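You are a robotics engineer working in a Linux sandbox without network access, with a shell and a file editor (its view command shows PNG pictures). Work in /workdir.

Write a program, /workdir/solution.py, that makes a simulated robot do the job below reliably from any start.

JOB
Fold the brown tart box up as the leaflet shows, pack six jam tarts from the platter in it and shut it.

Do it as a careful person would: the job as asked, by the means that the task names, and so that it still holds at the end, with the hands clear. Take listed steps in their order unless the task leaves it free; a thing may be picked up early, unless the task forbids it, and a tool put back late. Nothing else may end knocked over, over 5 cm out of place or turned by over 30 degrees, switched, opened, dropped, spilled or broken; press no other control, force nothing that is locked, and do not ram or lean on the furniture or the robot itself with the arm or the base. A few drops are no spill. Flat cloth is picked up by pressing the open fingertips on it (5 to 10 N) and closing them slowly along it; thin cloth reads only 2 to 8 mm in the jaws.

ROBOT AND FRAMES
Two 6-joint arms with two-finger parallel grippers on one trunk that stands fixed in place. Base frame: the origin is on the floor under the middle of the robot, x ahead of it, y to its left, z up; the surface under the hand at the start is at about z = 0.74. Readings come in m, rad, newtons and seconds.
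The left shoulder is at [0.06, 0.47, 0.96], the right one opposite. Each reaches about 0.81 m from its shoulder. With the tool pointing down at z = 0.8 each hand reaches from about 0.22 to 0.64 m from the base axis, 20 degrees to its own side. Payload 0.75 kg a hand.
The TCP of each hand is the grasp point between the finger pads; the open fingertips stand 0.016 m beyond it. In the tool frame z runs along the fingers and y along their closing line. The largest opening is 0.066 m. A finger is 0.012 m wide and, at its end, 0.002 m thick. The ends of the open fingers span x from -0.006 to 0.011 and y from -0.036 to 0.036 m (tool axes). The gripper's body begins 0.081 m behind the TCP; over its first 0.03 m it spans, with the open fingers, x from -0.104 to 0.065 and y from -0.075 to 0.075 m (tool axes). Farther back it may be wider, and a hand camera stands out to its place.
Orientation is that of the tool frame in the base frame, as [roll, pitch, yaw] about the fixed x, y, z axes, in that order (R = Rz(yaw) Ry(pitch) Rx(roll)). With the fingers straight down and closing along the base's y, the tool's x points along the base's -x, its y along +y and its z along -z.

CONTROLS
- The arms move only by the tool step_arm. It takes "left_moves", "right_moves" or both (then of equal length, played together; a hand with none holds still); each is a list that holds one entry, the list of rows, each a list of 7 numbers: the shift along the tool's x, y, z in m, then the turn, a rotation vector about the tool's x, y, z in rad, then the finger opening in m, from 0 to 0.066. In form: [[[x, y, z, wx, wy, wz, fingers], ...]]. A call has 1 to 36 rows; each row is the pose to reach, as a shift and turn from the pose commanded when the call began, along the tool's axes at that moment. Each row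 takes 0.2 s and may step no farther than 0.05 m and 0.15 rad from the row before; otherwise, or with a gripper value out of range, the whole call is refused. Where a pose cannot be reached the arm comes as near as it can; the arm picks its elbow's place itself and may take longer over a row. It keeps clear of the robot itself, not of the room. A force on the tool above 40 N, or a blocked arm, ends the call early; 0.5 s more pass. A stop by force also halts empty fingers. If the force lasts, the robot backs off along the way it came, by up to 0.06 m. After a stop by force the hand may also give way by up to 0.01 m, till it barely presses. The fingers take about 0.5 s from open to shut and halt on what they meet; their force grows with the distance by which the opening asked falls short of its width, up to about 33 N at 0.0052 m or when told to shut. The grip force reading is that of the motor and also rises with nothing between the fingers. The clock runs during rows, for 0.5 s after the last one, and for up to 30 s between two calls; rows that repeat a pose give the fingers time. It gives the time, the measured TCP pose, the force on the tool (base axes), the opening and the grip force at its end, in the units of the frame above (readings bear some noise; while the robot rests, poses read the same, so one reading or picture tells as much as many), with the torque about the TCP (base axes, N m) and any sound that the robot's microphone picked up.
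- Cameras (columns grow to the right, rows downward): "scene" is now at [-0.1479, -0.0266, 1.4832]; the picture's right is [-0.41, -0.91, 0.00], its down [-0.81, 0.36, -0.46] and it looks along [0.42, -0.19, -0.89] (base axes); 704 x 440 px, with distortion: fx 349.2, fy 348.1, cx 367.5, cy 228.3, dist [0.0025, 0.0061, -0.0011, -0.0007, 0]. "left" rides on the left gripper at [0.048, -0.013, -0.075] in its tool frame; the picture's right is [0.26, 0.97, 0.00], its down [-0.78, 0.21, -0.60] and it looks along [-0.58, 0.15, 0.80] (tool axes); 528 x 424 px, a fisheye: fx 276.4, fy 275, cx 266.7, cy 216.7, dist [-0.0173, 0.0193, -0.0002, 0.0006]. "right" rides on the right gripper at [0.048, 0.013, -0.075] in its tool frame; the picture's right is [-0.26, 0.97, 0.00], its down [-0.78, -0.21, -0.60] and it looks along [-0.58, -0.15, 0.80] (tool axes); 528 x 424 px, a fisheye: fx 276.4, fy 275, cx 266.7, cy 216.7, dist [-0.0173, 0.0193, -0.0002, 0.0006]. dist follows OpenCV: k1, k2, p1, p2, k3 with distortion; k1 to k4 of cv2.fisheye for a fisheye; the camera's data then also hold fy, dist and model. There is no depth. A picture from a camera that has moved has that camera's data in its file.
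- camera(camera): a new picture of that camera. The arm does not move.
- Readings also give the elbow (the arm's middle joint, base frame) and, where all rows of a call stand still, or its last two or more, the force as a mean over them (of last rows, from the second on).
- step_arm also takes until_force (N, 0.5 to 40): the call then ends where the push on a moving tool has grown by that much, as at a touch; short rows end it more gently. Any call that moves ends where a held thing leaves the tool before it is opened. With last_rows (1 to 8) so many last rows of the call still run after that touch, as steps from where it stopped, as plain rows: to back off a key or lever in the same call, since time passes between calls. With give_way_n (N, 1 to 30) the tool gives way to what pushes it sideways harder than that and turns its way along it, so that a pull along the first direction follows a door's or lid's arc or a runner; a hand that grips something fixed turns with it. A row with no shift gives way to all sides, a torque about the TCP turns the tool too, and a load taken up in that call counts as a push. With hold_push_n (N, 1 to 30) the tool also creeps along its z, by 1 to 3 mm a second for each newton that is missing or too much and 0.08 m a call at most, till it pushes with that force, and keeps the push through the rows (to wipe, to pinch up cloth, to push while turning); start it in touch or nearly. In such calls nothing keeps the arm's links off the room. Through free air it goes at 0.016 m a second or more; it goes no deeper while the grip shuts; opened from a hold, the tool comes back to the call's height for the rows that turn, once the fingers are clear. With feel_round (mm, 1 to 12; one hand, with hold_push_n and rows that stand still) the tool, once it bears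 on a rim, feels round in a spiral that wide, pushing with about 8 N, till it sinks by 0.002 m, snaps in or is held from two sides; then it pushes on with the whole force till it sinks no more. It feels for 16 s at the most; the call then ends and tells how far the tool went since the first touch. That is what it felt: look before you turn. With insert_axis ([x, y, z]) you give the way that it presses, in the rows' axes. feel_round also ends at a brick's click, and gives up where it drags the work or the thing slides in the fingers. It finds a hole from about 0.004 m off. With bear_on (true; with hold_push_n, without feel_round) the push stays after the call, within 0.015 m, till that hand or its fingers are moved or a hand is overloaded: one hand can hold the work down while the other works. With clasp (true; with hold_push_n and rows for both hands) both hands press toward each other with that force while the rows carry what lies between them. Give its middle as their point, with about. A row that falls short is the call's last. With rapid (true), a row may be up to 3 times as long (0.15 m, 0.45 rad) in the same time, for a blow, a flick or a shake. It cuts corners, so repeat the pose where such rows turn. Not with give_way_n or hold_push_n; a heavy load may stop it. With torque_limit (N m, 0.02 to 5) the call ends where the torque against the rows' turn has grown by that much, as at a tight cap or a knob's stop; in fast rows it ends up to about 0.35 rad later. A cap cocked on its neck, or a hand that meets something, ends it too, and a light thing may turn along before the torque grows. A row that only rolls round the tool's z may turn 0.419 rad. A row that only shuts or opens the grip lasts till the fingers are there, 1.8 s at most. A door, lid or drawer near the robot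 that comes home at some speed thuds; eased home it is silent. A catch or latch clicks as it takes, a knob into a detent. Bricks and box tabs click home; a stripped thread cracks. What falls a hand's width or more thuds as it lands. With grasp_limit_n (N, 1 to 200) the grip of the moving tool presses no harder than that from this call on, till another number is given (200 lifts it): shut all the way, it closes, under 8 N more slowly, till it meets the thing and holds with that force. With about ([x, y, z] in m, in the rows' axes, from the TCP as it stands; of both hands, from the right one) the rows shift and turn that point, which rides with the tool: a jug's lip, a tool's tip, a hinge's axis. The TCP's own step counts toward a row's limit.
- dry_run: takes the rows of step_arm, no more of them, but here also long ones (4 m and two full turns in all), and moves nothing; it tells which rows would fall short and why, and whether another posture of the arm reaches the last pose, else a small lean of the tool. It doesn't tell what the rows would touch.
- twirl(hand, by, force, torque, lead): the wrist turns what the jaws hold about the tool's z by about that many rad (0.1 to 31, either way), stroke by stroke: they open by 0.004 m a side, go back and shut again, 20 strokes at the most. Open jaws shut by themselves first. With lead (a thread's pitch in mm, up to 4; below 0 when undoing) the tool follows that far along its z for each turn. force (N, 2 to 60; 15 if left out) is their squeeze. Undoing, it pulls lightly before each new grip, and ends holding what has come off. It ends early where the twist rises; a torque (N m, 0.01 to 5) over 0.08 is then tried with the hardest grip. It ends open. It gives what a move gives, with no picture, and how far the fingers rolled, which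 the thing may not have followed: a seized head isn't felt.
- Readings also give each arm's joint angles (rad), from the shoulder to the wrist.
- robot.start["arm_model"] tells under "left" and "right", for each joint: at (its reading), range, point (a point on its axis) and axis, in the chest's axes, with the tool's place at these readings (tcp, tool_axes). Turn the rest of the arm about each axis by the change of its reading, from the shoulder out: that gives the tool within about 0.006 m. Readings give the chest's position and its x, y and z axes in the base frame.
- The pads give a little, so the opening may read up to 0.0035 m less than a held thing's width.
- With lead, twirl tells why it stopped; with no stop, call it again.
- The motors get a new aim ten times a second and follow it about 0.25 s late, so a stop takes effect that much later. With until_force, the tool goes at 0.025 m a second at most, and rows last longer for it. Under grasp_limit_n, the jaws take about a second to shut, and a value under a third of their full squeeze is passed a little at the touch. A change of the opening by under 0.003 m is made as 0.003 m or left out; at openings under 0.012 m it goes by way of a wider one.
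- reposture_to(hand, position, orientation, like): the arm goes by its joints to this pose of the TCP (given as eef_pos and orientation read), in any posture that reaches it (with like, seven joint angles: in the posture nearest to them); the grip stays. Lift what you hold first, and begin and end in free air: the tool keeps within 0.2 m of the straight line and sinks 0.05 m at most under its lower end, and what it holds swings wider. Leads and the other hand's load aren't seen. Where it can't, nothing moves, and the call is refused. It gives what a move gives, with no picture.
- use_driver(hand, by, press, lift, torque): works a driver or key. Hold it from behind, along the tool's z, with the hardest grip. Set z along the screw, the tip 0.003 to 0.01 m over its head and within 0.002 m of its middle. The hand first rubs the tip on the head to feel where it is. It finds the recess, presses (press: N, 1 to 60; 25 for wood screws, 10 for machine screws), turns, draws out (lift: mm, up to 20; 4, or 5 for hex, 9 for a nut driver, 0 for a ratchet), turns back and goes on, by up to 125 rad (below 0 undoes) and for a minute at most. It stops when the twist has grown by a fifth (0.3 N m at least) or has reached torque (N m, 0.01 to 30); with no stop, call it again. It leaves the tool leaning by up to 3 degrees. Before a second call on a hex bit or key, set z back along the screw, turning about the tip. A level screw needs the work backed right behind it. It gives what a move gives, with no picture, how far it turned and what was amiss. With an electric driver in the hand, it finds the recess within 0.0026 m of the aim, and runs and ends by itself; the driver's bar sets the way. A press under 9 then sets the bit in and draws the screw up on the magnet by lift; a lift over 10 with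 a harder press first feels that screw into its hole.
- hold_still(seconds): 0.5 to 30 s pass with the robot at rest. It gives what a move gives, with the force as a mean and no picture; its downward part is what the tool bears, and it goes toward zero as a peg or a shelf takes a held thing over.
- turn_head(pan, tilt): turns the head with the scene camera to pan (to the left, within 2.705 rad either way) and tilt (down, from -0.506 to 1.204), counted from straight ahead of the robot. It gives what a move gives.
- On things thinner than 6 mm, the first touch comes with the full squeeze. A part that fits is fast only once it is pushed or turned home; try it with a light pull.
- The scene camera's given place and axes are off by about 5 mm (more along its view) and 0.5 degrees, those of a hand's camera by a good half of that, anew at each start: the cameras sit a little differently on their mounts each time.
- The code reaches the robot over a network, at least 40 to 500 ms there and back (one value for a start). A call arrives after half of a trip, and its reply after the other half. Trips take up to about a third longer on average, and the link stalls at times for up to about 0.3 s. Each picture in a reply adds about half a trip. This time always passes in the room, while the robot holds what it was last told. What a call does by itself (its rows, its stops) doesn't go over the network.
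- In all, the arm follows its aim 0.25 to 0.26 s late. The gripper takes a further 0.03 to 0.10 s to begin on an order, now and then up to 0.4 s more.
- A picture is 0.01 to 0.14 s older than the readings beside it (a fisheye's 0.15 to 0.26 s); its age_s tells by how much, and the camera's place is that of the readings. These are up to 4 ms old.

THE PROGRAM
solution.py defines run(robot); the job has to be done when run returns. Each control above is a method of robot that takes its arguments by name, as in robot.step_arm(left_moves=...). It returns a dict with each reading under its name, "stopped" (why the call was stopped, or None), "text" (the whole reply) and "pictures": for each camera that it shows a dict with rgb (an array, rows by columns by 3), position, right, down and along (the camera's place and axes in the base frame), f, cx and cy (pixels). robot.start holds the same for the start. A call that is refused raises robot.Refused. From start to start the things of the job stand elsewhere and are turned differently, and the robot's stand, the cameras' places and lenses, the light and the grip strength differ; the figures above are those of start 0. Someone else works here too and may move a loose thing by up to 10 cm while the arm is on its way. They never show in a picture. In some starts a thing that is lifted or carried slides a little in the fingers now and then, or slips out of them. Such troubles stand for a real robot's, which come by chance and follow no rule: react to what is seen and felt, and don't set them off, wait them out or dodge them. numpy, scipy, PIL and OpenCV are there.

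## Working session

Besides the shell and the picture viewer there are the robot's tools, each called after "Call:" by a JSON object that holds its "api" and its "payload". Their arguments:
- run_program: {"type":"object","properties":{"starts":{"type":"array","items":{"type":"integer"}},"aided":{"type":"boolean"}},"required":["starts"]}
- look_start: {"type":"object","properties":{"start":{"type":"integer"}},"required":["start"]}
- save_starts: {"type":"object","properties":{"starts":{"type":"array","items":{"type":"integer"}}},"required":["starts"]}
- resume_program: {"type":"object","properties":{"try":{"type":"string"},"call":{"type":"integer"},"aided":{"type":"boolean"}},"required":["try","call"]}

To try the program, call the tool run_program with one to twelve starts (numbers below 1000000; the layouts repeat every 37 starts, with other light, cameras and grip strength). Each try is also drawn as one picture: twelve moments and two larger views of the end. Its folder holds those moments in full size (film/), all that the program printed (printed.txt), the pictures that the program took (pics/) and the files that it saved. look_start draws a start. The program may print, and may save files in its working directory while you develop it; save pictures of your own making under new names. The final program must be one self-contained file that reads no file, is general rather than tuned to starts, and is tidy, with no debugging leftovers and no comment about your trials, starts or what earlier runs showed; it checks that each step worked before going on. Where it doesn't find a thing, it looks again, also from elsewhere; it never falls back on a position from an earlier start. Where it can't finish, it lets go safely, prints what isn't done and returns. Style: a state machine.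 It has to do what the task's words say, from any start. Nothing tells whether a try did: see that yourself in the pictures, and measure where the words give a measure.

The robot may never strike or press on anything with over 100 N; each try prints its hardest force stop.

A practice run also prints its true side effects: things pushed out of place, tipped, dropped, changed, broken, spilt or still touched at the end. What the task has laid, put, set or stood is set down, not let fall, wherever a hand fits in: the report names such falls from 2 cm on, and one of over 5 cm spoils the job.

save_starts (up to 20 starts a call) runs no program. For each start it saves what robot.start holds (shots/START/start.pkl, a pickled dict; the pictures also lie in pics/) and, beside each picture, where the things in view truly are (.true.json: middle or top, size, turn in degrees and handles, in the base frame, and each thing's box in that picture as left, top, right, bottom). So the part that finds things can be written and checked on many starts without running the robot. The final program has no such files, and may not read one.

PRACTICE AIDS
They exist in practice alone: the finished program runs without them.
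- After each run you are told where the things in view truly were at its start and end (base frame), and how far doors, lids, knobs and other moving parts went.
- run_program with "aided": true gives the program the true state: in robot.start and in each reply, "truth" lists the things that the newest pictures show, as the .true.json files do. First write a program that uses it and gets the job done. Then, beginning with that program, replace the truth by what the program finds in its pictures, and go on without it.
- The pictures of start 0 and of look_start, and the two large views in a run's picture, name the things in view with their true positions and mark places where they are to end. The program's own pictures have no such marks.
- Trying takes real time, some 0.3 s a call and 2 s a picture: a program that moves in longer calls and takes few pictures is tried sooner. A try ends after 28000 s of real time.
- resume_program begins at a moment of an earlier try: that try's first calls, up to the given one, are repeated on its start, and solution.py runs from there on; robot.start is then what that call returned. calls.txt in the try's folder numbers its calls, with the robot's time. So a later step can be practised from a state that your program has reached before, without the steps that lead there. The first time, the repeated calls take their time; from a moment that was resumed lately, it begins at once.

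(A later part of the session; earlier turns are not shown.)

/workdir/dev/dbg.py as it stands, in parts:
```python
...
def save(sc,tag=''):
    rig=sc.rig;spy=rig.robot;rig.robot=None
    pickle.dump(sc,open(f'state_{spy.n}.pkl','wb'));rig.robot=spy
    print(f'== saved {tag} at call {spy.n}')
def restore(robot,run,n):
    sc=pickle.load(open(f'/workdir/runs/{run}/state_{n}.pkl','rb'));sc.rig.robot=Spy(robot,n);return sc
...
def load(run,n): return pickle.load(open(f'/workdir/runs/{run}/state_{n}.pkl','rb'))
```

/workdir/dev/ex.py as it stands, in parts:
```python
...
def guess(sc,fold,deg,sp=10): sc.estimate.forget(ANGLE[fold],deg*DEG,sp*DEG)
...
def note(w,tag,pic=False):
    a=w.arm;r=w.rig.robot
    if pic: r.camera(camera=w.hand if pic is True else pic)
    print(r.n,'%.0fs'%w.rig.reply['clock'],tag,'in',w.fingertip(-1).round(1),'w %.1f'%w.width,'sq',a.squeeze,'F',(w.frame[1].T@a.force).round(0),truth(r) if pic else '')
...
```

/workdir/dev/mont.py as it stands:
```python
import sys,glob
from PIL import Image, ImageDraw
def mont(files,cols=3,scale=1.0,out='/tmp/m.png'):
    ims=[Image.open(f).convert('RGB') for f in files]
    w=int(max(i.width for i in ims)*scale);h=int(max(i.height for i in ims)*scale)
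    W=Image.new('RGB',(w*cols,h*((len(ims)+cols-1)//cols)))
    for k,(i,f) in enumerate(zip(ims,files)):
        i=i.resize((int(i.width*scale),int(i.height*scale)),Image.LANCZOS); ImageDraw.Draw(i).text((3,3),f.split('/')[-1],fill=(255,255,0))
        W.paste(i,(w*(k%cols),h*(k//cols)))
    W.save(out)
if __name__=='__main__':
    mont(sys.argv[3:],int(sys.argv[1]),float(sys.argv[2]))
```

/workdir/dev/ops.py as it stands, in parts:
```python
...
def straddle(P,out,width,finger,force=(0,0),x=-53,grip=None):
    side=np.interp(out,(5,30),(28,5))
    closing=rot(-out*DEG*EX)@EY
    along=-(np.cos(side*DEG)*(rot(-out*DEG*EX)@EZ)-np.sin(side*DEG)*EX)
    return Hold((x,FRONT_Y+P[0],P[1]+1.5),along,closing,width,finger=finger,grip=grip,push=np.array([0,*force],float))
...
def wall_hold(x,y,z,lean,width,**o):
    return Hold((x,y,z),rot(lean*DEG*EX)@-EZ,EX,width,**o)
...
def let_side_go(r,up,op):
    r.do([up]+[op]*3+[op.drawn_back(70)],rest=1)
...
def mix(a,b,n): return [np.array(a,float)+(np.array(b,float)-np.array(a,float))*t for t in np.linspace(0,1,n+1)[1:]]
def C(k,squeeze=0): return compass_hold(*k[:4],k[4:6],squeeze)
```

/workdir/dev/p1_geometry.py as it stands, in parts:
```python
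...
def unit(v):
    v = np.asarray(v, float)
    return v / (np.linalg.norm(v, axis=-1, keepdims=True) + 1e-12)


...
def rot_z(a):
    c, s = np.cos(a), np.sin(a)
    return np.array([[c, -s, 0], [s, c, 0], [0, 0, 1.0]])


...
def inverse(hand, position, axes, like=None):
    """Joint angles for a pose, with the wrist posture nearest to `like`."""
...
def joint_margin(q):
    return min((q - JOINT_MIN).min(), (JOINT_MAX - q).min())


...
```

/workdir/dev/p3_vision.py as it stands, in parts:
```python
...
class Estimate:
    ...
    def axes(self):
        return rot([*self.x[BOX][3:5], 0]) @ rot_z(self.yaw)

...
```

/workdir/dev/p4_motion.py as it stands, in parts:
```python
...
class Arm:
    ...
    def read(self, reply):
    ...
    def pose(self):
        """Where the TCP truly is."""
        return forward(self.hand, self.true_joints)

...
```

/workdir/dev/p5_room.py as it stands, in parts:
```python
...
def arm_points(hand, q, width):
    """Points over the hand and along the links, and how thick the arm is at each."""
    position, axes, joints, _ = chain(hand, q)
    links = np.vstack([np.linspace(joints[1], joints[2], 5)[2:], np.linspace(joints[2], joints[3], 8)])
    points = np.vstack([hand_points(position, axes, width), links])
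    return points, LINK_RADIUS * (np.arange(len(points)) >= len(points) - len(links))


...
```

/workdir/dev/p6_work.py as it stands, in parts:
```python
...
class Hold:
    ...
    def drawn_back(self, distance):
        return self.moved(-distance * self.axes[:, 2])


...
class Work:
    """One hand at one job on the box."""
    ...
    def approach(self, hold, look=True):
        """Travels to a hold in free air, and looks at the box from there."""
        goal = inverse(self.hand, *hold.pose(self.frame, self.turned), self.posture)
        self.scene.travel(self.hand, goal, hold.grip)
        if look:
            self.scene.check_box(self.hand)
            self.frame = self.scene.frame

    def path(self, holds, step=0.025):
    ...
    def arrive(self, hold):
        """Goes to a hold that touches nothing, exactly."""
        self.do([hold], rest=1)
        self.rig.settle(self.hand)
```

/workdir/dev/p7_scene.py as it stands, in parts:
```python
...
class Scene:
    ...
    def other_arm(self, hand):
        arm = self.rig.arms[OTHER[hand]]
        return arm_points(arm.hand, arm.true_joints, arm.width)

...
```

Call:
{"api": "resume_program", "payload": {"try": "071_start3", "call": 243, "aided": true}}

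```text
start 3: the program ran to its end; ended at 408 s after 18 calls; force stops 0; side effects: tart box inner is still touched; tart box right side is still touched; picture: runs/073_start3/film.png
truly, at the start (base frame, m): brown tart box middle [0.439, -0.214, 0.742], turned 173.0 degrees; jam tart middle [0.573, 0.11, 0.761], turned 18.0 degrees; brown tart box inside top [0.438, -0.215, 0.743], turned 173.0 degrees; jam tart middle [0.577, 0.196, 0.761], turned 42.0 degrees; jam tart middle [0.566, 0.018, 0.761], turned 32.0 degrees; jam tart middle [0.491, 0.204, 0.761], turned 78.0 degrees; jam tart middle [0.486, 0.11, 0.761], turned 1.0 degrees; jam tart middle [0.483, 0.027, 0.761], turned 43.0 degrees; brown tart box front wall middle [0.454, -0.091, 0.742], turned to -0.1 degrees (shut 90.0, open 0.0); brown tart box right front ear middle [0.338, -0.074, 0.742], turned to 0.0 degrees (shut 90.0, open 0.0); brown tart box wall top middle [0.458, -0.067, 0.742], turned to -0.0 degrees (shut 90.0, open 0.0); brown tart box right side middle [0.321, -0.198, 0.742], turned to 0.0 degrees (shut 90.0, open 0.0); brown tart box inner wall middle [0.461, -0.042, 0.742], turned to -0.0 degrees (shut 90.0, open 0.0); brown tart box left front ear middle [0.572, -0.104, 0.742], turned to 0.0 degrees (shut 90.0, open 0.0); brown tart box left side middle [0.556, -0.229, 0.742], turned to 0.0 degrees (shut 90.0, open 0.0); platter middle [0.529, 0.111, 0.745], turned -3.0 degrees
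truly, at the end (base frame, m): brown tart box middle [0.402, -0.189, 0.741], turned 176.0 degrees; jam tart middle [0.574, 0.112, 0.761], turned 18.0 degrees; brown tart box inside top [0.402, -0.191, 0.743], turned 176.0 degrees; jam tart middle [0.579, 0.198, 0.761], turned 41.0 degrees; jam tart middle [0.566, 0.021, 0.761], turned 31.0 degrees; jam tart middle [0.487, 0.114, 0.761], turned 1.0 degrees; jam tart middle [0.483, 0.03, 0.761], turned 43.0 degrees; brown tart box right front ear middle [0.34, -0.086, 0.763], turned to 89.2 degrees (shut 90.0, open 0.0); brown tart box right side middle [0.306, -0.182, 0.763], turned to 89.5 degrees (shut 90.0, open 0.0); brown tart box wall top middle [0.41, -0.084, 0.788], turned to 6.6 degrees (shut 90.0, open 0.0); brown tart box front wall middle [0.41, -0.086, 0.763], turned to 84.5 degrees (shut 90.0, open 0.0); brown tart box inner wall middle [0.409, -0.103, 0.782], turned to 114.8 degrees (shut 90.0, open 0.0); brown tart box right back ear middle [0.319, -0.293, 0.763], turned to 61.8 degrees (shut 90.0, open 0.0); brown tart box back wall middle [0.393, -0.312, 0.741], turned to 0.0 degrees (shut 90.0, open 0.0); brown tart box left back ear middle [0.47, -0.302, 0.765], turned to 68.2 degrees (shut 90.0, open 0.0); brown tart box left side middle [0.5, -0.197, 0.763], turned to 84.9 degrees (shut 90.0, open 0.0)
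truly, parts that move: brown tart box front wall turns from 90 (shut) to 0 (open) degrees: -0.1 at the start, -0.1 to 85.1 on the way, 84.5 at the end; brown tart box right front ear turns from 90 (shut) to 0 (open) degrees: 0 at the start, 0 to 89.3 on the way, 89.2 at the end; brown tart box wall top turns from 90 (shut) to 0 (open) degrees: -0 at the start, -0 to 6.6 on the way, 6.6 at the end; brown tart box right side turns from 90 (shut) to 0 (open) degrees: 0 at the start, 0 to 89.7 on the way, 89.5 at the end; brown tart box inner wall turns from 90 (shut) to 0 (open) degrees: -0 at the start, -0 to 114.8 on the way, 114.8 at the end; brown tart box left front ear turns from 90 (shut) to 0 (open) degrees: 0 at the start, 0 to 0 on the way, 0 at the end; brown tart box left side turns from 90 (shut) to 0 (open) degrees: 0 at the start, 0 to 84.9 on the way, 84.9 at the end; brown tart box right back ear turns from 90 (shut) to 0 (open) degrees: 61.8 at the start, 61.8 to 61.8 on the way, 61.8 at the end
245 379s B in [-53.   76.4  61.2] w 43.7 sq 2.3 F [-2. -0. 10.] near front ear=89.0 near side=89.7 top=2.7 inner=83.8 front=80.8 near back ear=61.8 far back ear=68.2 box=[0.402, -0.19] -4.0 tilt 0
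246 379s B in [-53.   76.4  61.2] w 43.7 sq 2.3 F [-2. -0. 10.] near front ear=89.0 near side=89.7 top=2.7 inner=84.6 front=80.7 near back ear=61.8 far back ear=68.2 far side=73.6 box=[0.402, -0.19] -4.0 tilt 0
248 385s wait in [-52.7  77.6  57.4] w 43.5 sq 2.4 F [-0. -2.  7.] near front ear=88.8 near side=89.7 top=3.6 inner=91.5 front=78.9 near back ear=61.8 far back ear=68.2 far side=76.0 box=[0.402, -0.19] -4.0 tilt 0
250 390s wait in [-52.8  78.3  55.6] w 43.5 sq 2.2 F [ 0. -2.  6.] near front ear=88.8 near side=89.7 top=4.0 inner=94.8 front=77.9 near back ear=61.8 far back ear=68.2 far side=77.2 box=[0.402, -0.19] -4.0 tilt 0
252 391s more in [-52.7  78.1  52.8] w 43.7 sq 3.5 F [-2. -1.  9.] near front ear=88.8 near side=89.6 top=4.3 inner=98.9 front=78.3 near back ear=61.8 far back ear=68.2 far side=78.9 box=[0.402, -0.19] -4.0 tilt 0
254 396s wait in [-53.   78.1  50.2] w 43.7 sq 3.6 F [-1. -1.  8.] near front ear=88.8 near side=89.6 top=4.8 inner=102.7 front=78.1 near back ear=61.8 far back ear=68.2 far side=80.9 box=[0.402, -0.19] -4.0 tilt 0
256 401s wait in [-52.9  78.9  49.1] w 43.5 sq 2.8 F [ 0. -2.  6.] near front ear=88.7 near side=89.6 top=5.0 inner=105.1 front=77.8 near back ear=61.8 far back ear=68.2 far side=82.2 box=[0.402, -0.19] -4.0 tilt 0
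258 404s wiggle in [-57.   80.9  43.6] w 43.0 sq 1.4 F [-3.  4.  6.] near front ear=89.2 near side=89.5 top=6.4 front=84.3 inner=113.2 near back ear=61.8 far back ear=68.2 far side=84.4 box=[0.402, -0.189] -4.0 tilt 0
260 407s wiggle in [-57.3  80.8  42.7] w 43.0 sq 0.8 F [-3.  4.  5.] near front ear=89.2 near side=89.5 top=6.6 front=84.5 inner=114.7 near back ear=61.8 far back ear=68.2 far side=84.9 box=[0.402, -0.189] -4.0 tilt 0
261 407s x in [-57.3  80.8  42.7] w 43.0 sq 0.8 F [-3.  4.  5.] near front ear=89.2 near side=89.5 top=6.6 front=84.5 inner=114.8 near back ear=61.8 far back ear=68.2 far side=84.9 box=[0.402, -0.189] -4.0 tilt 0
```

```bash
cd /workdir; cat > solution.py <<'E'
import sys;sys.path.insert(0,'/workdir/dev')
from ops import *
def run(robot):
    sc=restore(robot,'071_start3',243);r=sc.rig.robot
    K=[(8,38,40,40,2,1),(12,22,40,44,0,5)]
    w=Work(sc,'left',[C(k) for k in K])
    w.do([C(K[0])]+[C(k) for k in mix(K[0],K[1],5)],rest=1);note(w,'B',True)
    for i in range(3):
        w.do(([C((18,20,40,44,0,8))]*2+[C((8,20,40,44,0,8))]*2)*2+[C((12,20,40,44,0,8))]*2,rest=1);note(w,'wiggle','scene')
    K=[(12,20,40,44,0,8),(9,14,25,36,0,7),(6,13,10,27,0,7),(1.5,12,2,9.8,0,5)]
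    w.do([C(k) for k in mix(K[0],K[1],8)],rest=2);note(w,'C',True)
    w.do([C(k) for k in mix(K[1],K[2],8)],rest=2);note(w,'D',True)
    w.do([C(k) for k in mix(K[2],K[3],8)]+[C(K[3],1)]*3,rest=2);note(w,'E',True);save(sc)
    w.do([C(K[3],1)]*10,rest=2);note(w,'E2',True)
    w.do([straddle((-18,14),2,30,-1)]*3,rest=2);note(w,'open',True)
    w.do([straddle((-18,110),6,30,-1)],rest=2);note(w,'free',True)
E
```

```text
(no output)
```

Call:
{"api": "resume_program", "payload": {"try": "071_start3", "call": 243, "aided": true}}

```text
start 3: the program ran to its end; ended at 407 s after 20 calls; force stops 0; side effects: tart box right side is still touched; picture: runs/074_start3/film.png
truly, at the start (base frame, m): brown tart box middle [0.439, -0.214, 0.742], turned 173.0 degrees; jam tart middle [0.573, 0.11, 0.761], turned 18.0 degrees; brown tart box inside top [0.438, -0.215, 0.743], turned 173.0 degrees; jam tart middle [0.577, 0.196, 0.761], turned 42.0 degrees; jam tart middle [0.566, 0.018, 0.761], turned 32.0 degrees; jam tart middle [0.491, 0.204, 0.761], turned 78.0 degrees; jam tart middle [0.486, 0.11, 0.761], turned 1.0 degrees; jam tart middle [0.483, 0.027, 0.761], turned 43.0 degrees; brown tart box front wall middle [0.454, -0.091, 0.742], turned to -0.1 degrees (shut 90.0, open 0.0); brown tart box right front ear middle [0.338, -0.074, 0.742], turned to 0.0 degrees (shut 90.0, open 0.0); brown tart box wall top middle [0.458, -0.067, 0.742], turned to -0.0 degrees (shut 90.0, open 0.0); brown tart box right side middle [0.321, -0.198, 0.742], turned to 0.0 degrees (shut 90.0, open 0.0); brown tart box inner wall middle [0.461, -0.042, 0.742], turned to -0.0 degrees (shut 90.0, open 0.0); brown tart box left front ear middle [0.572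, -0.104, 0.742], turned to 0.0 degrees (shut 90.0, open 0.0); brown tart box left side middle [0.556, -0.229, 0.742], turned to 0.0 degrees (shut 90.0, open 0.0); platter middle [0.529, 0.111, 0.745], turned -3.0 degrees
truly, at the end (base frame, m): brown tart box middle [0.402, -0.19, 0.741], turned 176.0 degrees; jam tart middle [0.574, 0.112, 0.761], turned 18.0 degrees; brown tart box inside top [0.402, -0.191, 0.743], turned 176.0 degrees; jam tart middle [0.579, 0.198, 0.761], turned 41.0 degrees; jam tart middle [0.566, 0.021, 0.761], turned 31.0 degrees; jam tart middle [0.492, 0.207, 0.761], turned 77.0 degrees; jam tart middle [0.487, 0.114, 0.761], turned 1.0 degrees; jam tart middle [0.483, 0.03, 0.761], turned 43.0 degrees; brown tart box right side middle [0.306, -0.182, 0.763], turned to 89.5 degrees (shut 90.0, open 0.0); brown tart box right back ear middle [0.319, -0.293, 0.763], turned to 61.8 degrees (shut 90.0, open 0.0); brown tart box inner wall middle [0.411, -0.081, 0.789], turned to 77.9 degrees (shut 90.0, open 0.0); brown tart box right front ear middle [0.34, -0.085, 0.763], turned to 86.8 degrees (shut 90.0, open 0.0); brown tart box wall top middle [0.412, -0.061, 0.779], turned to 30.0 degrees (shut 90.0, open 0.0); brown tart box front wall middle [0.411, -0.075, 0.759], turned to 51.8 degrees (shut 90.0, open 0.0); brown tart box back wall middle [0.393, -0.313, 0.741], turned to 0.0 degrees (shut 90.0, open 0.0); brown tart box left back ear middle [0.473, -0.303, 0.767], turned to 68.2 degrees (shut 90.0, open 0.0)
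truly, parts that move: brown tart box front wall turns from 90 (shut) to 0 (open) degrees: -0.1 at the start, -0.1 to 90.7 on the way, 51.8 at the end; brown tart box right front ear turns from 90 (shut) to 0 (open) degrees: 0 at the start, 0 to 90 on the way, 86.8 at the end; brown tart box wall top turns from 90 (shut) to 0 (open) degrees: -0 at the start, -0 to 57.8 on the way, 30 at the end; brown tart box right side turns from 90 (shut) to 0 (open) degrees: 0 at the start, 0 to 90 on the way, 89.5 at the end; brown tart box inner wall turns from 90 (shut) to 0 (open) degrees: -0 at the start, -0 to 134.7 on the way, 77.9 at the end; brown tart box left front ear turns from 90 (shut) to 0 (open) degrees: 0 at the start, 0 to 0 on the way, 0 at the end; brown tart box left side turns from 90 (shut) to 0 (open) degrees: 0 at the start, 0 to 88.9 on the way, 78.4 at the end; brown tart box right back ear turns from 90 (shut) to 0 (open) degrees: 61.8 at the start, 61.8 to 61.8 on the way, 61.8 at the end
245 379s B in [-53.   75.7  60.6] w 44.0 sq 3.3 F [-1.  0. 12.] near front ear=89.0 near side=89.7 top=2.8 inner=84.0 front=81.8 near back ear=61.8 far back ear=68.2 box=[0.402, -0.19] -4.0 tilt 0
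247 383s wiggle in [-54.   77.6  54.5] w 43.2 sq 1.8 F [ 2. -3.  5.] near front ear=89.1 near side=89.7 top=3.8 inner=95.3 front=82.2 near back ear=61.8 far back ear=68.2 far side=77.7 box=[0.402, -0.19] -4.0 tilt 0
249 386s wiggle in [-53.8  80.5  46.2] w 43.2 sq 1.6 F [ 3. -5.  1.] near front ear=88.9 near side=89.7 top=6.2 inner=109.2 front=80.5 near back ear=61.8 far back ear=68.2 far side=84.0 box=[0.402, -0.19] -4.0 tilt 0
251 389s wiggle in [-54.6  80.9  44.4] w 43.0 sq 0.9 F [ 3. -5.  1.] near front ear=89.1 near side=89.6 top=6.7 front=82.3 inner=111.9 near back ear=61.8 far back ear=68.2 far side=84.7 box=[0.402, -0.19] -4.0 tilt 0
253 392s C in [-54.9  77.3  26.6] w 35.5 sq 1.8 F [-2.  3.  5.] near front ear=89.6 near side=89.6 front=90.1 inner=133.5 top=9.1 near back ear=61.8 far back ear=68.2 far side=87.2 box=[0.402, -0.19] -4.0 tilt 0
255 395s D in [-56.   75.7  19.2] w 27.2 sq 1.9 F [-2.  2.  6.] near front ear=90.0 near side=89.6 inner=134.7 front=90.6 top=13.8 near back ear=61.8 far back ear=68.2 far side=87.7 box=[0.402, -0.19] -4.0 tilt 0
257 399s E in [-55.9  92.6  12.7] w 8.3 sq 32.7 F [-3.  6.  8.] near front ear=89.9 near side=90.0 inner=123.1 front=90.7 top=55.9 far back ear=68.2 far side=88.9 box=[0.402, -0.19] -4.0 tilt 0
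== saved  at call 257
259 403s E2 in [-55.8  92.7  12.4] w 8.0 sq 32.5 F [-3.  5.  8.] near front ear=89.9 near side=90.0 inner=121.5 front=90.6 top=57.8 far back ear=68.2 far side=88.9 box=[0.402, -0.19] -4.0 tilt 0
261 405s open in [-56.7  81.2  11.5] w 30.5 sq 1.9 F [ 4. -8. -3.] near front ear=89.5 near side=89.8 front=89.2 inner=117.3 top=45.1 far back ear=68.2 far side=88.3 box=[0.402, -0.19] -4.0 tilt 0
263 407s free in [-53.3  82.8 108.9] w 30.0 sq 0.1 F [ 1. -2. -2.] near side=89.5 near back ear=61.8 inner=77.9 near front ear=86.8 top=30.0 front=51.8 far back ear=68.2 box=[0.402, -0.19] -4.0 tilt 0
```

```bash
cd /workdir; cat > solution.py <<'E'
import sys;sys.path.insert(0,'/workdir/dev')
from ops import *
def run(robot):
    sc=restore(robot,'071_start3',243);r=sc.rig.robot
    K=[(8,38,40,40,2,1),(12,22,40,44,0,5)]
    w=Work(sc,'left',[C(k) for k in K])
    w.do([C(K[0])]+[C(k) for k in mix(K[0],K[1],5)]+([C((18,20,40,44,0,8))]*2+[C((8,20,40,44,0,8))]*2)*5+[C((12,20,40,44,0,8))]*2,rest=1);note(w,'wiggle',True)
    K=[(12,20,40,44,0,8),(7,12,30,36,0,7),(1.5,11,28,24,0,5),(1.5,11,14,16,0,5),(1.5,11,0,9.8,0,5)]
    w.do([C(k) for k in mix(K[0],K[1],8)],rest=2);note(w,'C',True);save(sc)
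    w.do([C(k) for k in mix(K[1],K[2],4)]+[C(K[2],1)]*2,rest=1);note(w,'D',True)
    w.do([C(k,1) for k in mix(K[2],K[3],4)],rest=1);note(w,'E',True)
    w.do([C(k,1) for k in mix(K[3],K[4],4)],rest=2);note(w,'F',True);save(sc)
    w.do([straddle((-12,14),2,18,-1)]*3,rest=2);note(w,'open',True)
    w.do([straddle((-12,110),6,18,-1)],rest=2);note(w,'free',True);save(sc)
E
```

```text
(no output)
```

Call:
{"api": "resume_program", "payload": {"try": "071_start3", "call": 243, "aided": true}}

```text
start 3: the program ran to its end; ended at 399 s after 14 calls; force stops 0; side effects: tart box right side is still touched; picture: runs/075_start3/film.png
truly, at the start (base frame, m): brown tart box middle [0.439, -0.214, 0.742], turned 173.0 degrees; jam tart middle [0.573, 0.11, 0.761], turned 18.0 degrees; brown tart box inside top [0.438, -0.215, 0.743], turned 173.0 degrees; jam tart middle [0.577, 0.196, 0.761], turned 42.0 degrees; jam tart middle [0.566, 0.018, 0.761], turned 32.0 degrees; jam tart middle [0.491, 0.204, 0.761], turned 78.0 degrees; jam tart middle [0.486, 0.11, 0.761], turned 1.0 degrees; jam tart middle [0.483, 0.027, 0.761], turned 43.0 degrees; brown tart box front wall middle [0.454, -0.091, 0.742], turned to -0.1 degrees (shut 90.0, open 0.0); brown tart box right front ear middle [0.338, -0.074, 0.742], turned to 0.0 degrees (shut 90.0, open 0.0); brown tart box wall top middle [0.458, -0.067, 0.742], turned to -0.0 degrees (shut 90.0, open 0.0); brown tart box right side middle [0.321, -0.198, 0.742], turned to 0.0 degrees (shut 90.0, open 0.0); brown tart box inner wall middle [0.461, -0.042, 0.742], turned to -0.0 degrees (shut 90.0, open 0.0); brown tart box left front ear middle [0.572, -0.104, 0.742], turned to 0.0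 degrees (shut 90.0, open 0.0); brown tart box left side middle [0.556, -0.229, 0.742], turned to 0.0 degrees (shut 90.0, open 0.0); platter middle [0.529, 0.111, 0.745], turned -3.0 degrees
truly, at the end (base frame, m): brown tart box middle [0.402, -0.19, 0.741], turned 176.0 degrees; jam tart middle [0.574, 0.112, 0.761], turned 18.0 degrees; brown tart box inside top [0.402, -0.191, 0.743], turned 176.0 degrees; jam tart middle [0.579, 0.198, 0.761], turned 41.0 degrees; jam tart middle [0.566, 0.021, 0.761], turned 31.0 degrees; jam tart middle [0.492, 0.207, 0.761], turned 77.0 degrees; jam tart middle [0.487, 0.114, 0.761], turned 1.0 degrees; jam tart middle [0.483, 0.03, 0.761], turned 43.0 degrees; brown tart box right side middle [0.306, -0.182, 0.763], turned to 89.3 degrees (shut 90.0, open 0.0); brown tart box right back ear middle [0.319, -0.293, 0.763], turned to 61.8 degrees (shut 90.0, open 0.0); brown tart box inner wall middle [0.411, -0.079, 0.791], turned to 74.3 degrees (shut 90.0, open 0.0); brown tart box right front ear middle [0.341, -0.085, 0.763], turned to 86.6 degrees (shut 90.0, open 0.0); brown tart box wall top middle [0.412, -0.061, 0.779], turned to 27.2 degrees (shut 90.0, open 0.0); brown tart box front wall middle [0.411, -0.075, 0.759], turned to 51.6 degrees (shut 90.0, open 0.0); brown tart box back wall middle [0.393, -0.313, 0.741], turned to 0.0 degrees (shut 90.0, open 0.0); brown tart box left back ear middle [0.473, -0.303, 0.767], turned to 68.2 degrees (shut 90.0, open 0.0)
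truly, parts that move: brown tart box front wall turns from 90 (shut) to 0 (open) degrees: -0.1 at the start, -0.1 to 90.7 on the way, 51.6 at the end; brown tart box right front ear turns from 90 (shut) to 0 (open) degrees: 0 at the start, 0 to 90 on the way, 86.6 at the end; brown tart box wall top turns from 90 (shut) to 0 (open) degrees: -0 at the start, -0 to 57.5 on the way, 27.2 at the end; brown tart box right side turns from 90 (shut) to 0 (open) degrees: 0 at the start, 0 to 89.9 on the way, 89.3 at the end; brown tart box inner wall turns from 90 (shut) to 0 (open) degrees: -0 at the start, -0 to 129.8 on the way, 74.3 at the end; brown tart box left front ear turns from 90 (shut) to 0 (open) degrees: 0 at the start, 0 to 0 on the way, 0 at the end; brown tart box left side turns from 90 (shut) to 0 (open) degrees: 0 at the start, 0 to 87.7 on the way, 87.6 at the end; brown tart box right back ear turns from 90 (shut) to 0 (open) degrees: 61.8 at the start, 61.8 to 61.8 on the way, 61.8 at the end
245 384s wiggle in [-54.8  79.5  45.6] w 43.2 sq 1.5 F [ 3. -6.  1.] near front ear=89.2 near side=89.7 top=6.7 front=83.7 inner=108.1 near back ear=61.8 far back ear=68.2 box=[0.402, -0.19] -4.0 tilt 0
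247 387s C in [-54.4  75.9  28.3] w 35.5 sq 2.4 F [-2.  2.  5.] near front ear=89.8 near side=89.7 front=90.3 inner=129.8 top=9.3 near back ear=61.8 far side=85.8 box=[0.402, -0.19] -4.0 tilt 0
== saved  at call 247
249 390s D in [-54.5  83.   22. ] w 20.5 sq 29.3 F [-4.  7. 10.] near front ear=89.8 near side=89.6 front=90.3 inner=127.8 top=31.2 near back ear=61.8 far side=86.9 box=[0.402, -0.19] -4.0 tilt 0
251 392s E in [-52.5  88.6  17.4] w 13.0 sq 29.0 F [-3.  4.  9.] near front ear=90.0 near side=89.7 front=90.6 inner=124.9 top=47.5 near back ear=61.8 far back ear=68.2 box=[0.402, -0.19] -4.0 tilt 0
253 394s F in [-51.6  92.6  15.4] w 8.0 sq 29.5 F [-3.  6.  9.] near front ear=89.9 near side=89.9 inner=121.7 front=90.7 top=57.5 far back ear=68.2 far side=87.7 box=[0.402, -0.19] -4.0 tilt 0
== saved  at call 253
255 396s open in [-56.8  87.8  10.5] w 18.5 sq 1.6 F [  4. -10.  -3.] near front ear=89.9 near side=89.8 front=90.5 inner=122.4 top=49.8 far back ear=68.2 far side=87.6 box=[0.402, -0.19] -4.0 tilt 0
257 399s free in [-54.4  88.7 109.4] w 18.0 sq 0.0 F [ 1. -1. -2.] near side=89.3 near back ear=61.8 inner=74.3 near front ear=86.6 top=27.2 front=51.6 far back ear=68.2 box=[0.402, -0.19] -4.0 tilt 0
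== saved  at call 257
```

```bash
cd /workdir; cat >> dev/ops.py <<'E'
def top_hold(z,push=0,x=45,u=-6,lean=12,side=8):
    along=-unit(np.array([np.tan(side*DEG),-np.tan(lean*DEG),1]))
    return Hold((x,FRONT_Y+u,z),along,EY,0,push=push)
E
cat > solution.py <<'E'
import sys;sys.path.insert(0,'/workdir/dev')
from ops import *
def run(robot):
    sc=restore(robot,'075_start3',253);r=sc.rig.robot;e=sc.estimate
    k=(1.5,11,0,9.8,0,5)
    w=Work(sc,'left',[C(k)])
    op=wall_hold(-SIDE_X-6,-35,14,18,32);up=wall_hold(-SIDE_X,-35,14,18,3,grip=0)
    R=Work(sc,'right',[op.drawn_back(70),op,up]);let_side_go(R,up,op)
    for n,a in (('front',90),('top',57),('inner',123),('near side',88),('far side',88),('near front ear',90),('far front ear',90)): guess(sc,n,a,2)
    why('right',[top_hold(110),top_hold(44)],sc.frame,sc.obstacles,sc.other_arm('right'))
    R=Work(sc,'right',[top_hold(110),top_hold(44)])
    R.approach(top_hold(110));R.arrive(top_hold(55));note(R,'above',True)
    w.do([C(k,1)]*3,5,rest=1);note(w,'light',True)
    for p in (15,25,34):
        R.do([top_hold(47,p)]*3,rest=2);note(R,'push %d'%p,True)
    save(sc)
    R.do([top_hold(47,10),top_hold(55),top_hold(110)],rest=1);note(R,'up',True)
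    w.do([straddle((-12,14),2,18,-1)]*3,rest=2);note(w,'open',True)
    w.do([straddle((-12,110),6,18,-1)],rest=2);note(w,'free',True);save(sc)
E
cat > /tmp/t.py <<'E'
import sys;sys.path.insert(0,'/workdir/dev')
from ops import *
sc=load('075_start3',253)
for x,lean,side in ((45,12,8),(60,12,8),(60,20,12)):
    why('right',[top_hold(110,x=x,lean=lean,side=side),top_hold(44,x=x,lean=lean,side=side)],sc.frame,sc.obstacles,sc.other_arm('right'))
E
python /tmp/t.py
```

```text
right 1 reach 0.548 q4 1.13..1.28 margin [2.39 0.37 0.78 2.78 0.91 2.37] gaps [156.78  71.43] other -7
right 1 reach 0.548 q4 -1.28..-1.13 margin [2.39 0.37 0.78 0.17 0.55 0.55] gaps [156.78  71.43] other -7
right -1 reach 0.542 q4 1.11..1.26 margin [2.38 0.39 0.82 2.77 0.93 0.55] gaps [159.92  71.43] other -6
right -1 reach 0.542 q4 -1.26..-1.11 margin [2.38 0.39 0.82 0.17 0.57 2.37] gaps [159.92  71.43] other -6
right 1 reach 0.559 q4 1.18..1.32 margin [2.41 0.33 0.69 2.78 0.87 2.38] gaps [150.98  71.84] other 3
right 1 reach 0.559 q4 -1.32..-1.18 margin [2.41 0.33 0.69 0.16 0.51 0.54] gaps [150.98  71.84] other 3
right -1 reach 0.553 q4 1.15..1.30 margin [2.4  0.35 0.74 2.78 0.89 0.54] gaps [154.5   71.84] other -7
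right -1 reach 0.553 q4 -1.30..-1.15 margin [2.4  0.35 0.74 0.16 0.53 2.37] gaps [154.5   71.84] other -7
right 1 reach 0.550 q4 1.13..1.26 margin [2.47 0.34 0.77 2.61 0.93 2.47] gaps [152.8   72.04] other 12
right 1 reach 0.550 q4 -1.26..-1.13 margin [2.47 0.34 0.77 0.32 0.57 0.42] gaps [152.8   72.04] other 12
right -1 reach 0.544 q4 1.11..1.24 margin [2.46 0.37 0.81 2.61 0.95 0.42] gaps [156.31  72.04] other -8
right -1 reach 0.544 q4 -1.24..-1.11 margin [2.46 0.37 0.81 0.33 0.59 2.47] gaps [156.31  72.04] other -8
```

```bash
cd /workdir; python - <<'E'
s=open('dev/ops.py').read()
a=s.index('def top_hold')
s=s[:a]+'''def top_hold(z,push=0,x=60,u=-6,lean=22,side=12,twist=0):
    along=-unit(np.array([np.tan(side*DEG),-np.tan(lean*DEG),1]))
    return Hold((x,FRONT_Y+u,z),along,rot_z(twist*DEG)@EY,0,push=push)
'''
open('dev/ops.py','w').write(s)
E
cat > /tmp/t.py <<'E'
import sys;sys.path.insert(0,'/workdir/dev')
from ops import *
sc=load('075_start3',253)
o=sc.other_arm('right');f=sc.frame
for x,lean,side,tw in ((60,22,12,0),(60,22,12,90),(60,22,0,90),(70,25,10,0),(50,30,5,90),(60,22,12,45),(60,22,12,-45)):
  for turned in (1,-1):
    best=(9,)
    for z in (44,80):
        q=inverse('right',*top_hold(z,x=x,lean=lean,side=side,twist=tw).pose(f,turned))
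        P,T=arm_points('right',q,0)
        d,i=cKDTree(o[0]).query(P);g=d-o[1][i]-T;k=g.argmin()
        if g[k]<best[0]: best=(g[k],((P[k]-f[0])@f[1]/MM).round(),((o[0][i[k]]-f[0])@f[1]/MM).round(),round(joint_margin(q),2))
    print(x,lean,side,tw,turned,'%.0f'%(best[0]/MM),*best[1:])
E
python /tmp/t.py
```

```text
60 22 12 0 1 25 [ 21.  85. 180.] [  0.  76. 170.] 0.41
60 22 12 0 -1 1 [  1.  75. 170.] [  0.  76. 170.] 0.38
60 22 12 90 1 9 [  8.  71. 172.] [  0.  76. 170.] 0.36
60 22 12 90 -1 9 [  8.  70. 171.] [  0.  76. 170.] 0.37
60 22 0 90 1 2 [-16.  76. 160.] [-15.  76. 162.] 0.48
60 22 0 90 -1 2 [-16.  75. 160.] [-15.  76. 162.] 0.49
70 25 10 0 1 29 [ 27.  80. 178.] [  0.  76. 170.] 0.42
70 25 10 0 -1 9 [  7.  69. 167.] [  0.  76. 170.] 0.32
50 30 5 90 1 9 [  3.  69. 176.] [  0.  76. 170.] 0.55
50 30 5 90 -1 9 [  3.  68. 175.] [  0.  76. 170.] 0.56
60 22 12 45 1 16 [ 13.  83. 175.] [  0.  76. 170.] 0.35
60 22 12 45 -1 15 [ 12.  82. 175.] [  0.  76. 170.] 0.29
60 22 12 -45 1 26 [ 22.  86. 180.] [  0.  76. 170.] 0.42
60 22 12 -45 -1 5 [-12. 117. 190.] [ -9. 120. 187.] 0.37
```

```bash
cd /workdir; sed -i 's/def top_hold(z,push=0,x=60,u=-6,lean=22,side=12,twist=0)/def top_hold(z,push=0,x=70,u=-6,lean=22,side=12,twist=0)/' dev/ops.py; sed -i '/why(/d' solution.py
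```

```text
(no output)
```

Call:
{"api": "resume_program", "payload": {"try": "075_start3", "call": 253, "aided": true}}

```text
start 3: the program ran to its end; ended at 419 s after 19 calls; force stops 0; side effects: tart box front is still touched; tart box inner is still touched; tart box right side is still touched; picture: runs/076_start3/film.png
truly, at the start (base frame, m): brown tart box middle [0.439, -0.214, 0.742], turned 173.0 degrees; jam tart middle [0.573, 0.11, 0.761], turned 18.0 degrees; brown tart box inside top [0.438, -0.215, 0.743], turned 173.0 degrees; jam tart middle [0.577, 0.196, 0.761], turned 42.0 degrees; jam tart middle [0.566, 0.018, 0.761], turned 32.0 degrees; jam tart middle [0.491, 0.204, 0.761], turned 78.0 degrees; jam tart middle [0.486, 0.11, 0.761], turned 1.0 degrees; jam tart middle [0.483, 0.027, 0.761], turned 43.0 degrees; brown tart box front wall middle [0.454, -0.091, 0.742], turned to -0.1 degrees (shut 90.0, open 0.0); brown tart box right front ear middle [0.338, -0.074, 0.742], turned to 0.0 degrees (shut 90.0, open 0.0); brown tart box wall top middle [0.458, -0.067, 0.742], turned to -0.0 degrees (shut 90.0, open 0.0); brown tart box right side middle [0.321, -0.198, 0.742], turned to 0.0 degrees (shut 90.0, open 0.0); brown tart box inner wall middle [0.461, -0.042, 0.742], turned to -0.0 degrees (shut 90.0, open 0.0); brown tart box left front ear middle [0.572, -0.104, 0.742], turned to 0.0 degrees (shut 90.0, open 0.0); brown tart box left side middle [0.556, -0.229, 0.742], turned to 0.0 degrees (shut 90.0, open 0.0); platter middle [0.529, 0.111, 0.745], turned -3.0 degrees
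truly, at the end (base frame, m): brown tart box middle [0.396, -0.181, 0.809], turned 176.0 degrees; jam tart middle [0.574, 0.112, 0.761], turned 18.0 degrees; brown tart box inside top [0.396, -0.183, 0.81], turned 176.0 degrees; jam tart middle [0.579, 0.198, 0.761], turned 41.0 degrees; jam tart middle [0.566, 0.021, 0.761], turned 31.0 degrees; jam tart middle [0.492, 0.207, 0.761], turned 77.0 degrees; jam tart middle [0.487, 0.114, 0.761], turned 1.0 degrees; jam tart middle [0.483, 0.03, 0.761], turned 43.0 degrees; brown tart box right front ear middle [0.343, -0.083, 0.86], turned to 89.6 degrees (shut 90.0, open 0.0); brown tart box front wall middle [0.411, -0.085, 0.844], turned to 89.7 degrees (shut 90.0, open 0.0); brown tart box inner wall middle [0.411, -0.096, 0.848], turned to 116.1 degrees (shut 90.0, open 0.0); brown tart box wall top middle [0.416, -0.091, 0.867], turned to 49.7 degrees (shut 90.0, open 0.0); brown tart box left side middle [0.496, -0.192, 0.809], turned to 87.1 degrees (shut 90.0, open 0.0); brown tart box right side middle [0.305, -0.177, 0.85], turned to 87.1 degrees (shut 90.0, open 0.0); brown tart box left back ear middle [0.462, -0.296, 0.8], turned to 68.2 degrees (shut 90.0, open 0.0); brown tart box back wall middle [0.383, -0.302, 0.792], turned to 0.7 degrees (shut 90.0, open 0.0)
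truly, parts that move: brown tart box front wall turns from 90 (shut) to 0 (open) degrees: -0.1 at the start, -0.1 to 90.7 on the way, 89.7 at the end; brown tart box right front ear turns from 90 (shut) to 0 (open) degrees: 0 at the start, 0 to 90 on the way, 89.6 at the end; brown tart box wall top turns from 90 (shut) to 0 (open) degrees: -0 at the start, -0 to 60 on the way, 49.7 at the end; brown tart box right side turns from 90 (shut) to 0 (open) degrees: 0 at the start, 0 to 89.9 on the way, 87.1 at the end; brown tart box inner wall turns from 90 (shut) to 0 (open) degrees: -0 at the start, -0 to 129.8 on the way, 116.1 at the end; brown tart box left front ear turns from 90 (shut) to 0 (open) degrees: 0 at the start, 0 to 0 on the way, 0 at the end; brown tart box left side turns from 90 (shut) to 0 (open) degrees: 0 at the start, 0 to 87.7 on the way, 87.1 at the end; brown tart box right back ear turns from 90 (shut) to 0 (open) degrees: 61.8 at the start, 61.8 to 61.8 on the way, 61.8 at the end
   look 256 0.62 [ 406.56 -188.51] -4.3 {'front': 90.0, 'top': 57.0, 'inner': 123.0, 'far side': 89.1, 'far front ear': 90.0, 'far back ear': 67.0, 'near side': 88.0, 'near front ear': 90.0, 'near back ear': 61.7} | near front ear=89.9 inner=120.6 front=90.6 top=58.7 near side=89.8 far side=87.7 far back ear=68.2 back=-0.3 box=[0.402, -0.19] -4.0 tilt 0
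258 404s above in [69.7 95.6 55.1] w 0.0 sq 25.8 F [-0.  0.  1.] near front ear=89.9 inner=120.5 front=90.6 top=58.8 far side=87.7 near side=89.8 far back ear=68.2 back=-0.3 box=[0.402, -0.19] -4.0 tilt 0
260 406s light in [-51.7  91.9  14.9] w 8.8 sq 6.9 F [-1.  3.  8.] near front ear=90.0 inner=119.7 front=90.6 top=59.5 far side=87.7 near side=89.8 far back ear=68.2 box=[0.402, -0.19] -4.0 tilt 0
262 408s push 15 in [67.1 90.2 34.5] w 0.0 sq 25.9 F [-3. -0.  1.] near front ear=90.0 inner=119.5 front=90.6 top=59.8 far side=87.7 near side=89.8 far back ear=68.2 box=[0.402, -0.19] -4.0 tilt 0
264 410s push 25 in [66.1 87.9 30. ] w 0.0 sq 25.3 F [-2. -1.  1.] near front ear=90.0 inner=119.5 front=90.6 top=59.9 far side=87.7 near side=89.8 far back ear=68.2 box=[0.402, -0.19] -4.0 tilt 0
266 412s push 34 in [62.5 83.6 20.3] w 0.0 sq 26.0 F [ 1. -0.  0.] near front ear=90.0 inner=119.5 front=90.6 top=59.9 far side=87.7 near side=89.8 far back ear=68.2 box=[0.402, -0.19] -4.0 tilt 0
== saved  at call 266
268 414s up in [ 71.1  96.  112. ] w 0.0 sq 25.6 F [ 0.  1. -2.] near front ear=90.0 inner=119.4 front=90.6 top=60.0 near side=89.8 far side=87.7 far back ear=68.2 box=[0.402, -0.19] -4.0 tilt 0
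270 416s open in [-54.5  91.3   9.7] w 18.5 sq 2.3 F [ 3. -7. -0.] near front ear=89.5 inner=115.2 front=89.7 top=51.0 near side=87.1 far side=87.1 far back ear=68.2 box=[0.401, -0.182] -5.0 tilt 0
272 418s free in [-52.7  90.7 105.2] w 18.2 sq 2.4 F [ 1. -3. -2.] near front ear=89.6 front=89.7 inner=116.1 top=49.7 far side=87.1 near side=87.1 far back ear=68.2 back=0.7 box=[0.396, -0.181] -4.0 tilt 15
== saved  at call 272
```

```bash
cd /workdir; python - <<'E'
s=open('dev/ops.py').read()
a=s.index('def top_hold')
s=s[:a]+'''def top_hold(z,push=0,x=72,u=-5,lean=10,side=12,twist=60):
    along=-unit(np.array([np.tan(side*DEG),-np.tan(lean*DEG),1]))
    return Hold((x,FRONT_Y+u,z),along,rot_z(twist*DEG)@EY,17,push=push)
'''
open('dev/ops.py','w').write(s)
E
cat > /tmp/t.py <<'E'
import sys;sys.path.insert(0,'/workdir/dev')
from ops import *
sc=load('075_start3',253)
o=sc.other_arm('right');f=sc.frame
for x,lean,side,tw in ((72,10,12,60),(72,10,18,60),(75,14,15,60),(72,10,12,-60),(72,10,18,-60),(72,10,18,45)):
  h=top_hold(44,x=x,lean=lean,side=side,twist=tw);print(h.axes[:,1])
  for turned in (1,-1):
    best=(9,)
    for z in (44,80):
        q=inverse('right',*top_hold(z,x=x,lean=lean,side=side,twist=tw).pose(f,turned))
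        P,T=arm_points('right',q,0)
        d,i=cKDTree(o[0]).query(P);g=d-o[1][i]-T;k=g.argmin()
        if g[k]<best[0]: best=(g[k],((P[k]-f[0])@f[1]/MM).round(),((o[0][i[k]]-f[0])@f[1]/MM).round(),round(joint_margin(q),2))
    print(x,lean,side,tw,turned,'%.0f'%(best[0]/MM),*best[1:])
E
python /tmp/t.py
```

```text
[-0.84  0.47  0.26]
72 10 12 60 1 20 [ 20.  92. 174.] [  0.  98. 170.] 0.2
72 10 12 60 -1 20 [ 19.  91. 174.] [  0.  98. 170.] 0.24
[-0.81  0.47  0.35]
72 10 18 60 1 29 [ 27.  97. 157.] [  0.  98. 170.] 0.08
72 10 18 60 -1 29 [ 26.  96. 157.] [  0.  98. 170.] 0.14
[-0.83  0.45  0.33]
75 14 15 60 1 29 [ 23.  89. 154.] [  0.  98. 170.] 0.19
75 14 15 60 -1 29 [ 23.  87. 154.] [  0.  98. 170.] 0.23
[ 0.85  0.52 -0.09]
72 10 12 -60 1 23 [ 15.  62. 182.] [  0.  76. 170.] 0.27
72 10 12 -60 -1 22 [ 14.  63. 182.] [  0.  76. 170.] 0.27
[ 0.82  0.54 -0.17]
72 10 18 -60 1 34 [ 26.  60. 187.] [  0.  76. 170.] 0.15
72 10 18 -60 -1 34 [ 25.  61. 187.] [  0.  76. 170.] 0.14
[-0.64  0.69  0.33]
72 10 18 45 1 36 [ 35. 117. 158.] [  0. 120. 170.] 0.07
72 10 18 45 -1 35 [ 34. 116. 158.] [  0. 120. 170.] 0.04
```

```bash
cd /workdir; sed -i 's/x=72,u=-5,lean=10,side=12,twist=60/x=75,u=-5,lean=14,side=15,twist=60/' dev/ops.py; python - <<'E'
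s=open('solution.py').read()
s=s.replace("R.arrive(top_hold(55))","R.arrive(top_hold(58))").replace("for p in (15,25,34):","for p in (0,12,22,32):").replace("top_hold(47,p)","top_hold(45,p)")
s=s.replace("straddle((-12,14),2,18,-1)","straddle((-20,14),2,32,-1)").replace("straddle((-12,110),6,18,-1)","straddle((-20,110),6,32,-1)")
open('solution.py','w').write(s)
E
```

```text
(no output)
```

Call:
{"api": "resume_program", "payload": {"try": "075_start3", "call": 253, "aided": true}}

```text
start 3: the program ran to its end; ended at 421 s after 21 calls; force stops 0; side effects: tart box front is still touched; tart box inner is still touched; tart box right side is still touched; picture: runs/077_start3/film.png
truly, at the start (base frame, m): brown tart box middle [0.439, -0.214, 0.742], turned 173.0 degrees; jam tart middle [0.573, 0.11, 0.761], turned 18.0 degrees; brown tart box inside top [0.438, -0.215, 0.743], turned 173.0 degrees; jam tart middle [0.577, 0.196, 0.761], turned 42.0 degrees; jam tart middle [0.566, 0.018, 0.761], turned 32.0 degrees; jam tart middle [0.491, 0.204, 0.761], turned 78.0 degrees; jam tart middle [0.486, 0.11, 0.761], turned 1.0 degrees; jam tart middle [0.483, 0.027, 0.761], turned 43.0 degrees; brown tart box front wall middle [0.454, -0.091, 0.742], turned to -0.1 degrees (shut 90.0, open 0.0); brown tart box right front ear middle [0.338, -0.074, 0.742], turned to 0.0 degrees (shut 90.0, open 0.0); brown tart box wall top middle [0.458, -0.067, 0.742], turned to -0.0 degrees (shut 90.0, open 0.0); brown tart box right side middle [0.321, -0.198, 0.742], turned to 0.0 degrees (shut 90.0, open 0.0); brown tart box inner wall middle [0.461, -0.042, 0.742], turned to -0.0 degrees (shut 90.0, open 0.0); brown tart box left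 front ear middle [0.572, -0.104, 0.742], turned to 0.0 degrees (shut 90.0, open 0.0); brown tart box left side middle [0.556, -0.229, 0.742], turned to 0.0 degrees (shut 90.0, open 0.0); platter middle [0.529, 0.111, 0.745], turned -3.0 degrees
truly, at the end (base frame, m): brown tart box middle [0.396, -0.179, 0.812], turned 174.0 degrees; jam tart middle [0.574, 0.112, 0.761], turned 18.0 degrees; brown tart box inside top [0.396, -0.181, 0.813], turned 174.0 degrees; jam tart middle [0.579, 0.198, 0.761], turned 41.0 degrees; jam tart middle [0.566, 0.021, 0.761], turned 31.0 degrees; jam tart middle [0.492, 0.207, 0.761], turned 77.0 degrees; jam tart middle [0.487, 0.114, 0.761], turned 1.0 degrees; jam tart middle [0.483, 0.03, 0.761], turned 43.0 degrees; brown tart box right front ear middle [0.346, -0.079, 0.863], turned to 89.3 degrees (shut 90.0, open 0.0); brown tart box left front ear middle [0.482, -0.093, 0.83], turned to 89.3 degrees (shut 90.0, open 0.0); brown tart box inner wall middle [0.414, -0.098, 0.853], turned to 105.6 degrees (shut 90.0, open 0.0); brown tart box front wall middle [0.414, -0.082, 0.846], turned to 87.7 degrees (shut 90.0, open 0.0); brown tart box wall top middle [0.419, -0.087, 0.869], turned to 41.5 degrees (shut 90.0, open 0.0); brown tart box right side middle [0.306, -0.173, 0.856], turned to 86.7 degrees (shut 90.0, open 0.0); brown tart box left side middle [0.495, -0.192, 0.809], turned to 86.7 degrees (shut 90.0, open 0.0); brown tart box left back ear middle [0.459, -0.296, 0.802], turned to 68.2 degrees (shut 90.0, open 0.0)
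truly, parts that move: brown tart box front wall turns from 90 (shut) to 0 (open) degrees: -0.1 at the start, -0.1 to 90.7 on the way, 87.7 at the end; brown tart box right front ear turns from 90 (shut) to 0 (open) degrees: 0 at the start, 0 to 90 on the way, 89.3 at the end; brown tart box wall top turns from 90 (shut) to 0 (open) degrees: -0 at the start, -0 to 62.9 on the way, 41.5 at the end; brown tart box right side turns from 90 (shut) to 0 (open) degrees: 0 at the start, 0 to 89.9 on the way, 86.7 at the end; brown tart box inner wall turns from 90 (shut) to 0 (open) degrees: -0 at the start, -0 to 121.7 on the way, 105.6 at the end; brown tart box left front ear turns from 90 (shut) to 0 (open) degrees: 0 at the start, 0 to 90 on the way, 89.3 at the end; brown tart box left side turns from 90 (shut) to 0 (open) degrees: 0 at the start, 0 to 87.8 on the way, 86.7 at the end; brown tart box back wall turns from 90 (shut) to 0 (open) degrees: 0 at the start, -0.3 to 0 on the way, -0.3 at the end
   look 256 0.67 [ 405.61 -188.33] -4.3 {'front': 91.0, 'top': 57.9, 'inner': 124.2, 'far side': 89.2, 'far front ear': 90.0, 'far back ear': 66.9, 'near side': 87.9, 'near front ear': 90.0, 'near back ear': 61.8} | near front ear=89.9 inner=120.6 front=90.6 top=58.7 far front ear=89.9 near side=89.8 far side=87.7 near back ear=61.8 box=[0.402, -0.19] -4.0 tilt 0
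258 403s above in [82.1 92.8 55.3] w 16.8 sq 0.1 F [0. 2. 2.] near front ear=89.9 far front ear=89.9 inner=120.5 front=90.6 top=58.8 far side=87.7 near side=89.8 far back ear=68.2 box=[0.402, -0.19] -4.0 tilt 0
260 405s light in [-51.7  92.1  14.9] w 8.8 sq 6.8 F [-1.  3.  7.] near front ear=90.0 far front ear=90.0 inner=119.8 front=90.6 top=59.5 far side=87.7 near side=89.8 far back ear=68.2 box=[0.402, -0.19] -4.0 tilt 0
262 407s push 0 in [85.  91.6 47.7] w 16.5 sq 0.0 F [-0. -0.  6.] near front ear=90.0 far front ear=90.0 inner=119.3 front=90.6 top=60.1 far side=87.7 near side=89.8 far back ear=68.2 box=[0.402, -0.19] -4.0 tilt 0
264 409s push 12 in [85.3 91.2 47.3] w 16.3 sq 0.0 F [-3. -3. 10.] near front ear=90.0 far front ear=90.0 inner=118.8 front=90.6 top=60.7 far side=87.7 near side=89.8 far back ear=68.2 box=[0.402, -0.19] -4.0 tilt 0
266 411s push 22 in [85.9 89.4 43.6] w 17.3 sq 1.8 F [-1. -2. 12.] near front ear=89.9 far front ear=90.0 inner=117.9 front=90.5 top=61.6 far side=87.8 near side=89.6 far back ear=68.2 box=[0.402, -0.19] -4.0 tilt 0
268 413s push 32 in [86.1 89.2 43.4] w 17.5 sq 2.8 F [-2. -3. 19.] near front ear=89.9 far front ear=89.9 inner=117.1 front=90.4 top=62.4 far side=87.8 near side=89.6 far back ear=68.2 box=[0.402, -0.19] -4.0 tilt 0
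== saved  at call 268
270 415s up in [ 84.2  90.4 108.8] w 16.8 sq 0.0 F [ 0. -0. -2.] near front ear=89.8 inner=116.7 front=90.4 top=62.9 far front ear=89.8 near side=89.5 far side=87.8 near back ear=61.8 box=[0.402, -0.19] -4.0 tilt 0
272 417s open in [-54.8  82.4   9.8] w 32.3 sq 1.5 F [ 3. -8. -0.] near front ear=89.3 inner=100.7 front=87.3 top=44.9 near side=86.6 far front ear=89.3 far side=86.7 near back ear=61.8 far back ear=68.2 box=[0.402, -0.178] -5.0 tilt 0
274 420s free in [-52.3  81.2 110.5] w 31.5 sq 3.0 F [ 2. -5. -2.] near front ear=89.3 far front ear=89.3 inner=105.6 front=87.7 top=41.5 near side=86.7 far side=86.7 far back ear=68.2 box=[0.396, -0.179] -6.0 tilt 16
== saved  at call 274
```

```bash
cd /workdir/runs/077_start3/pics; ls *right.png; python /workdir/dev/mont.py 3 0.9 $(ls *right.png | tail -7 | head -6)
```

```text
306_right.png
308_right.png
312_right.png
314_right.png
316_right.png
318_right.png
321_right.png
```

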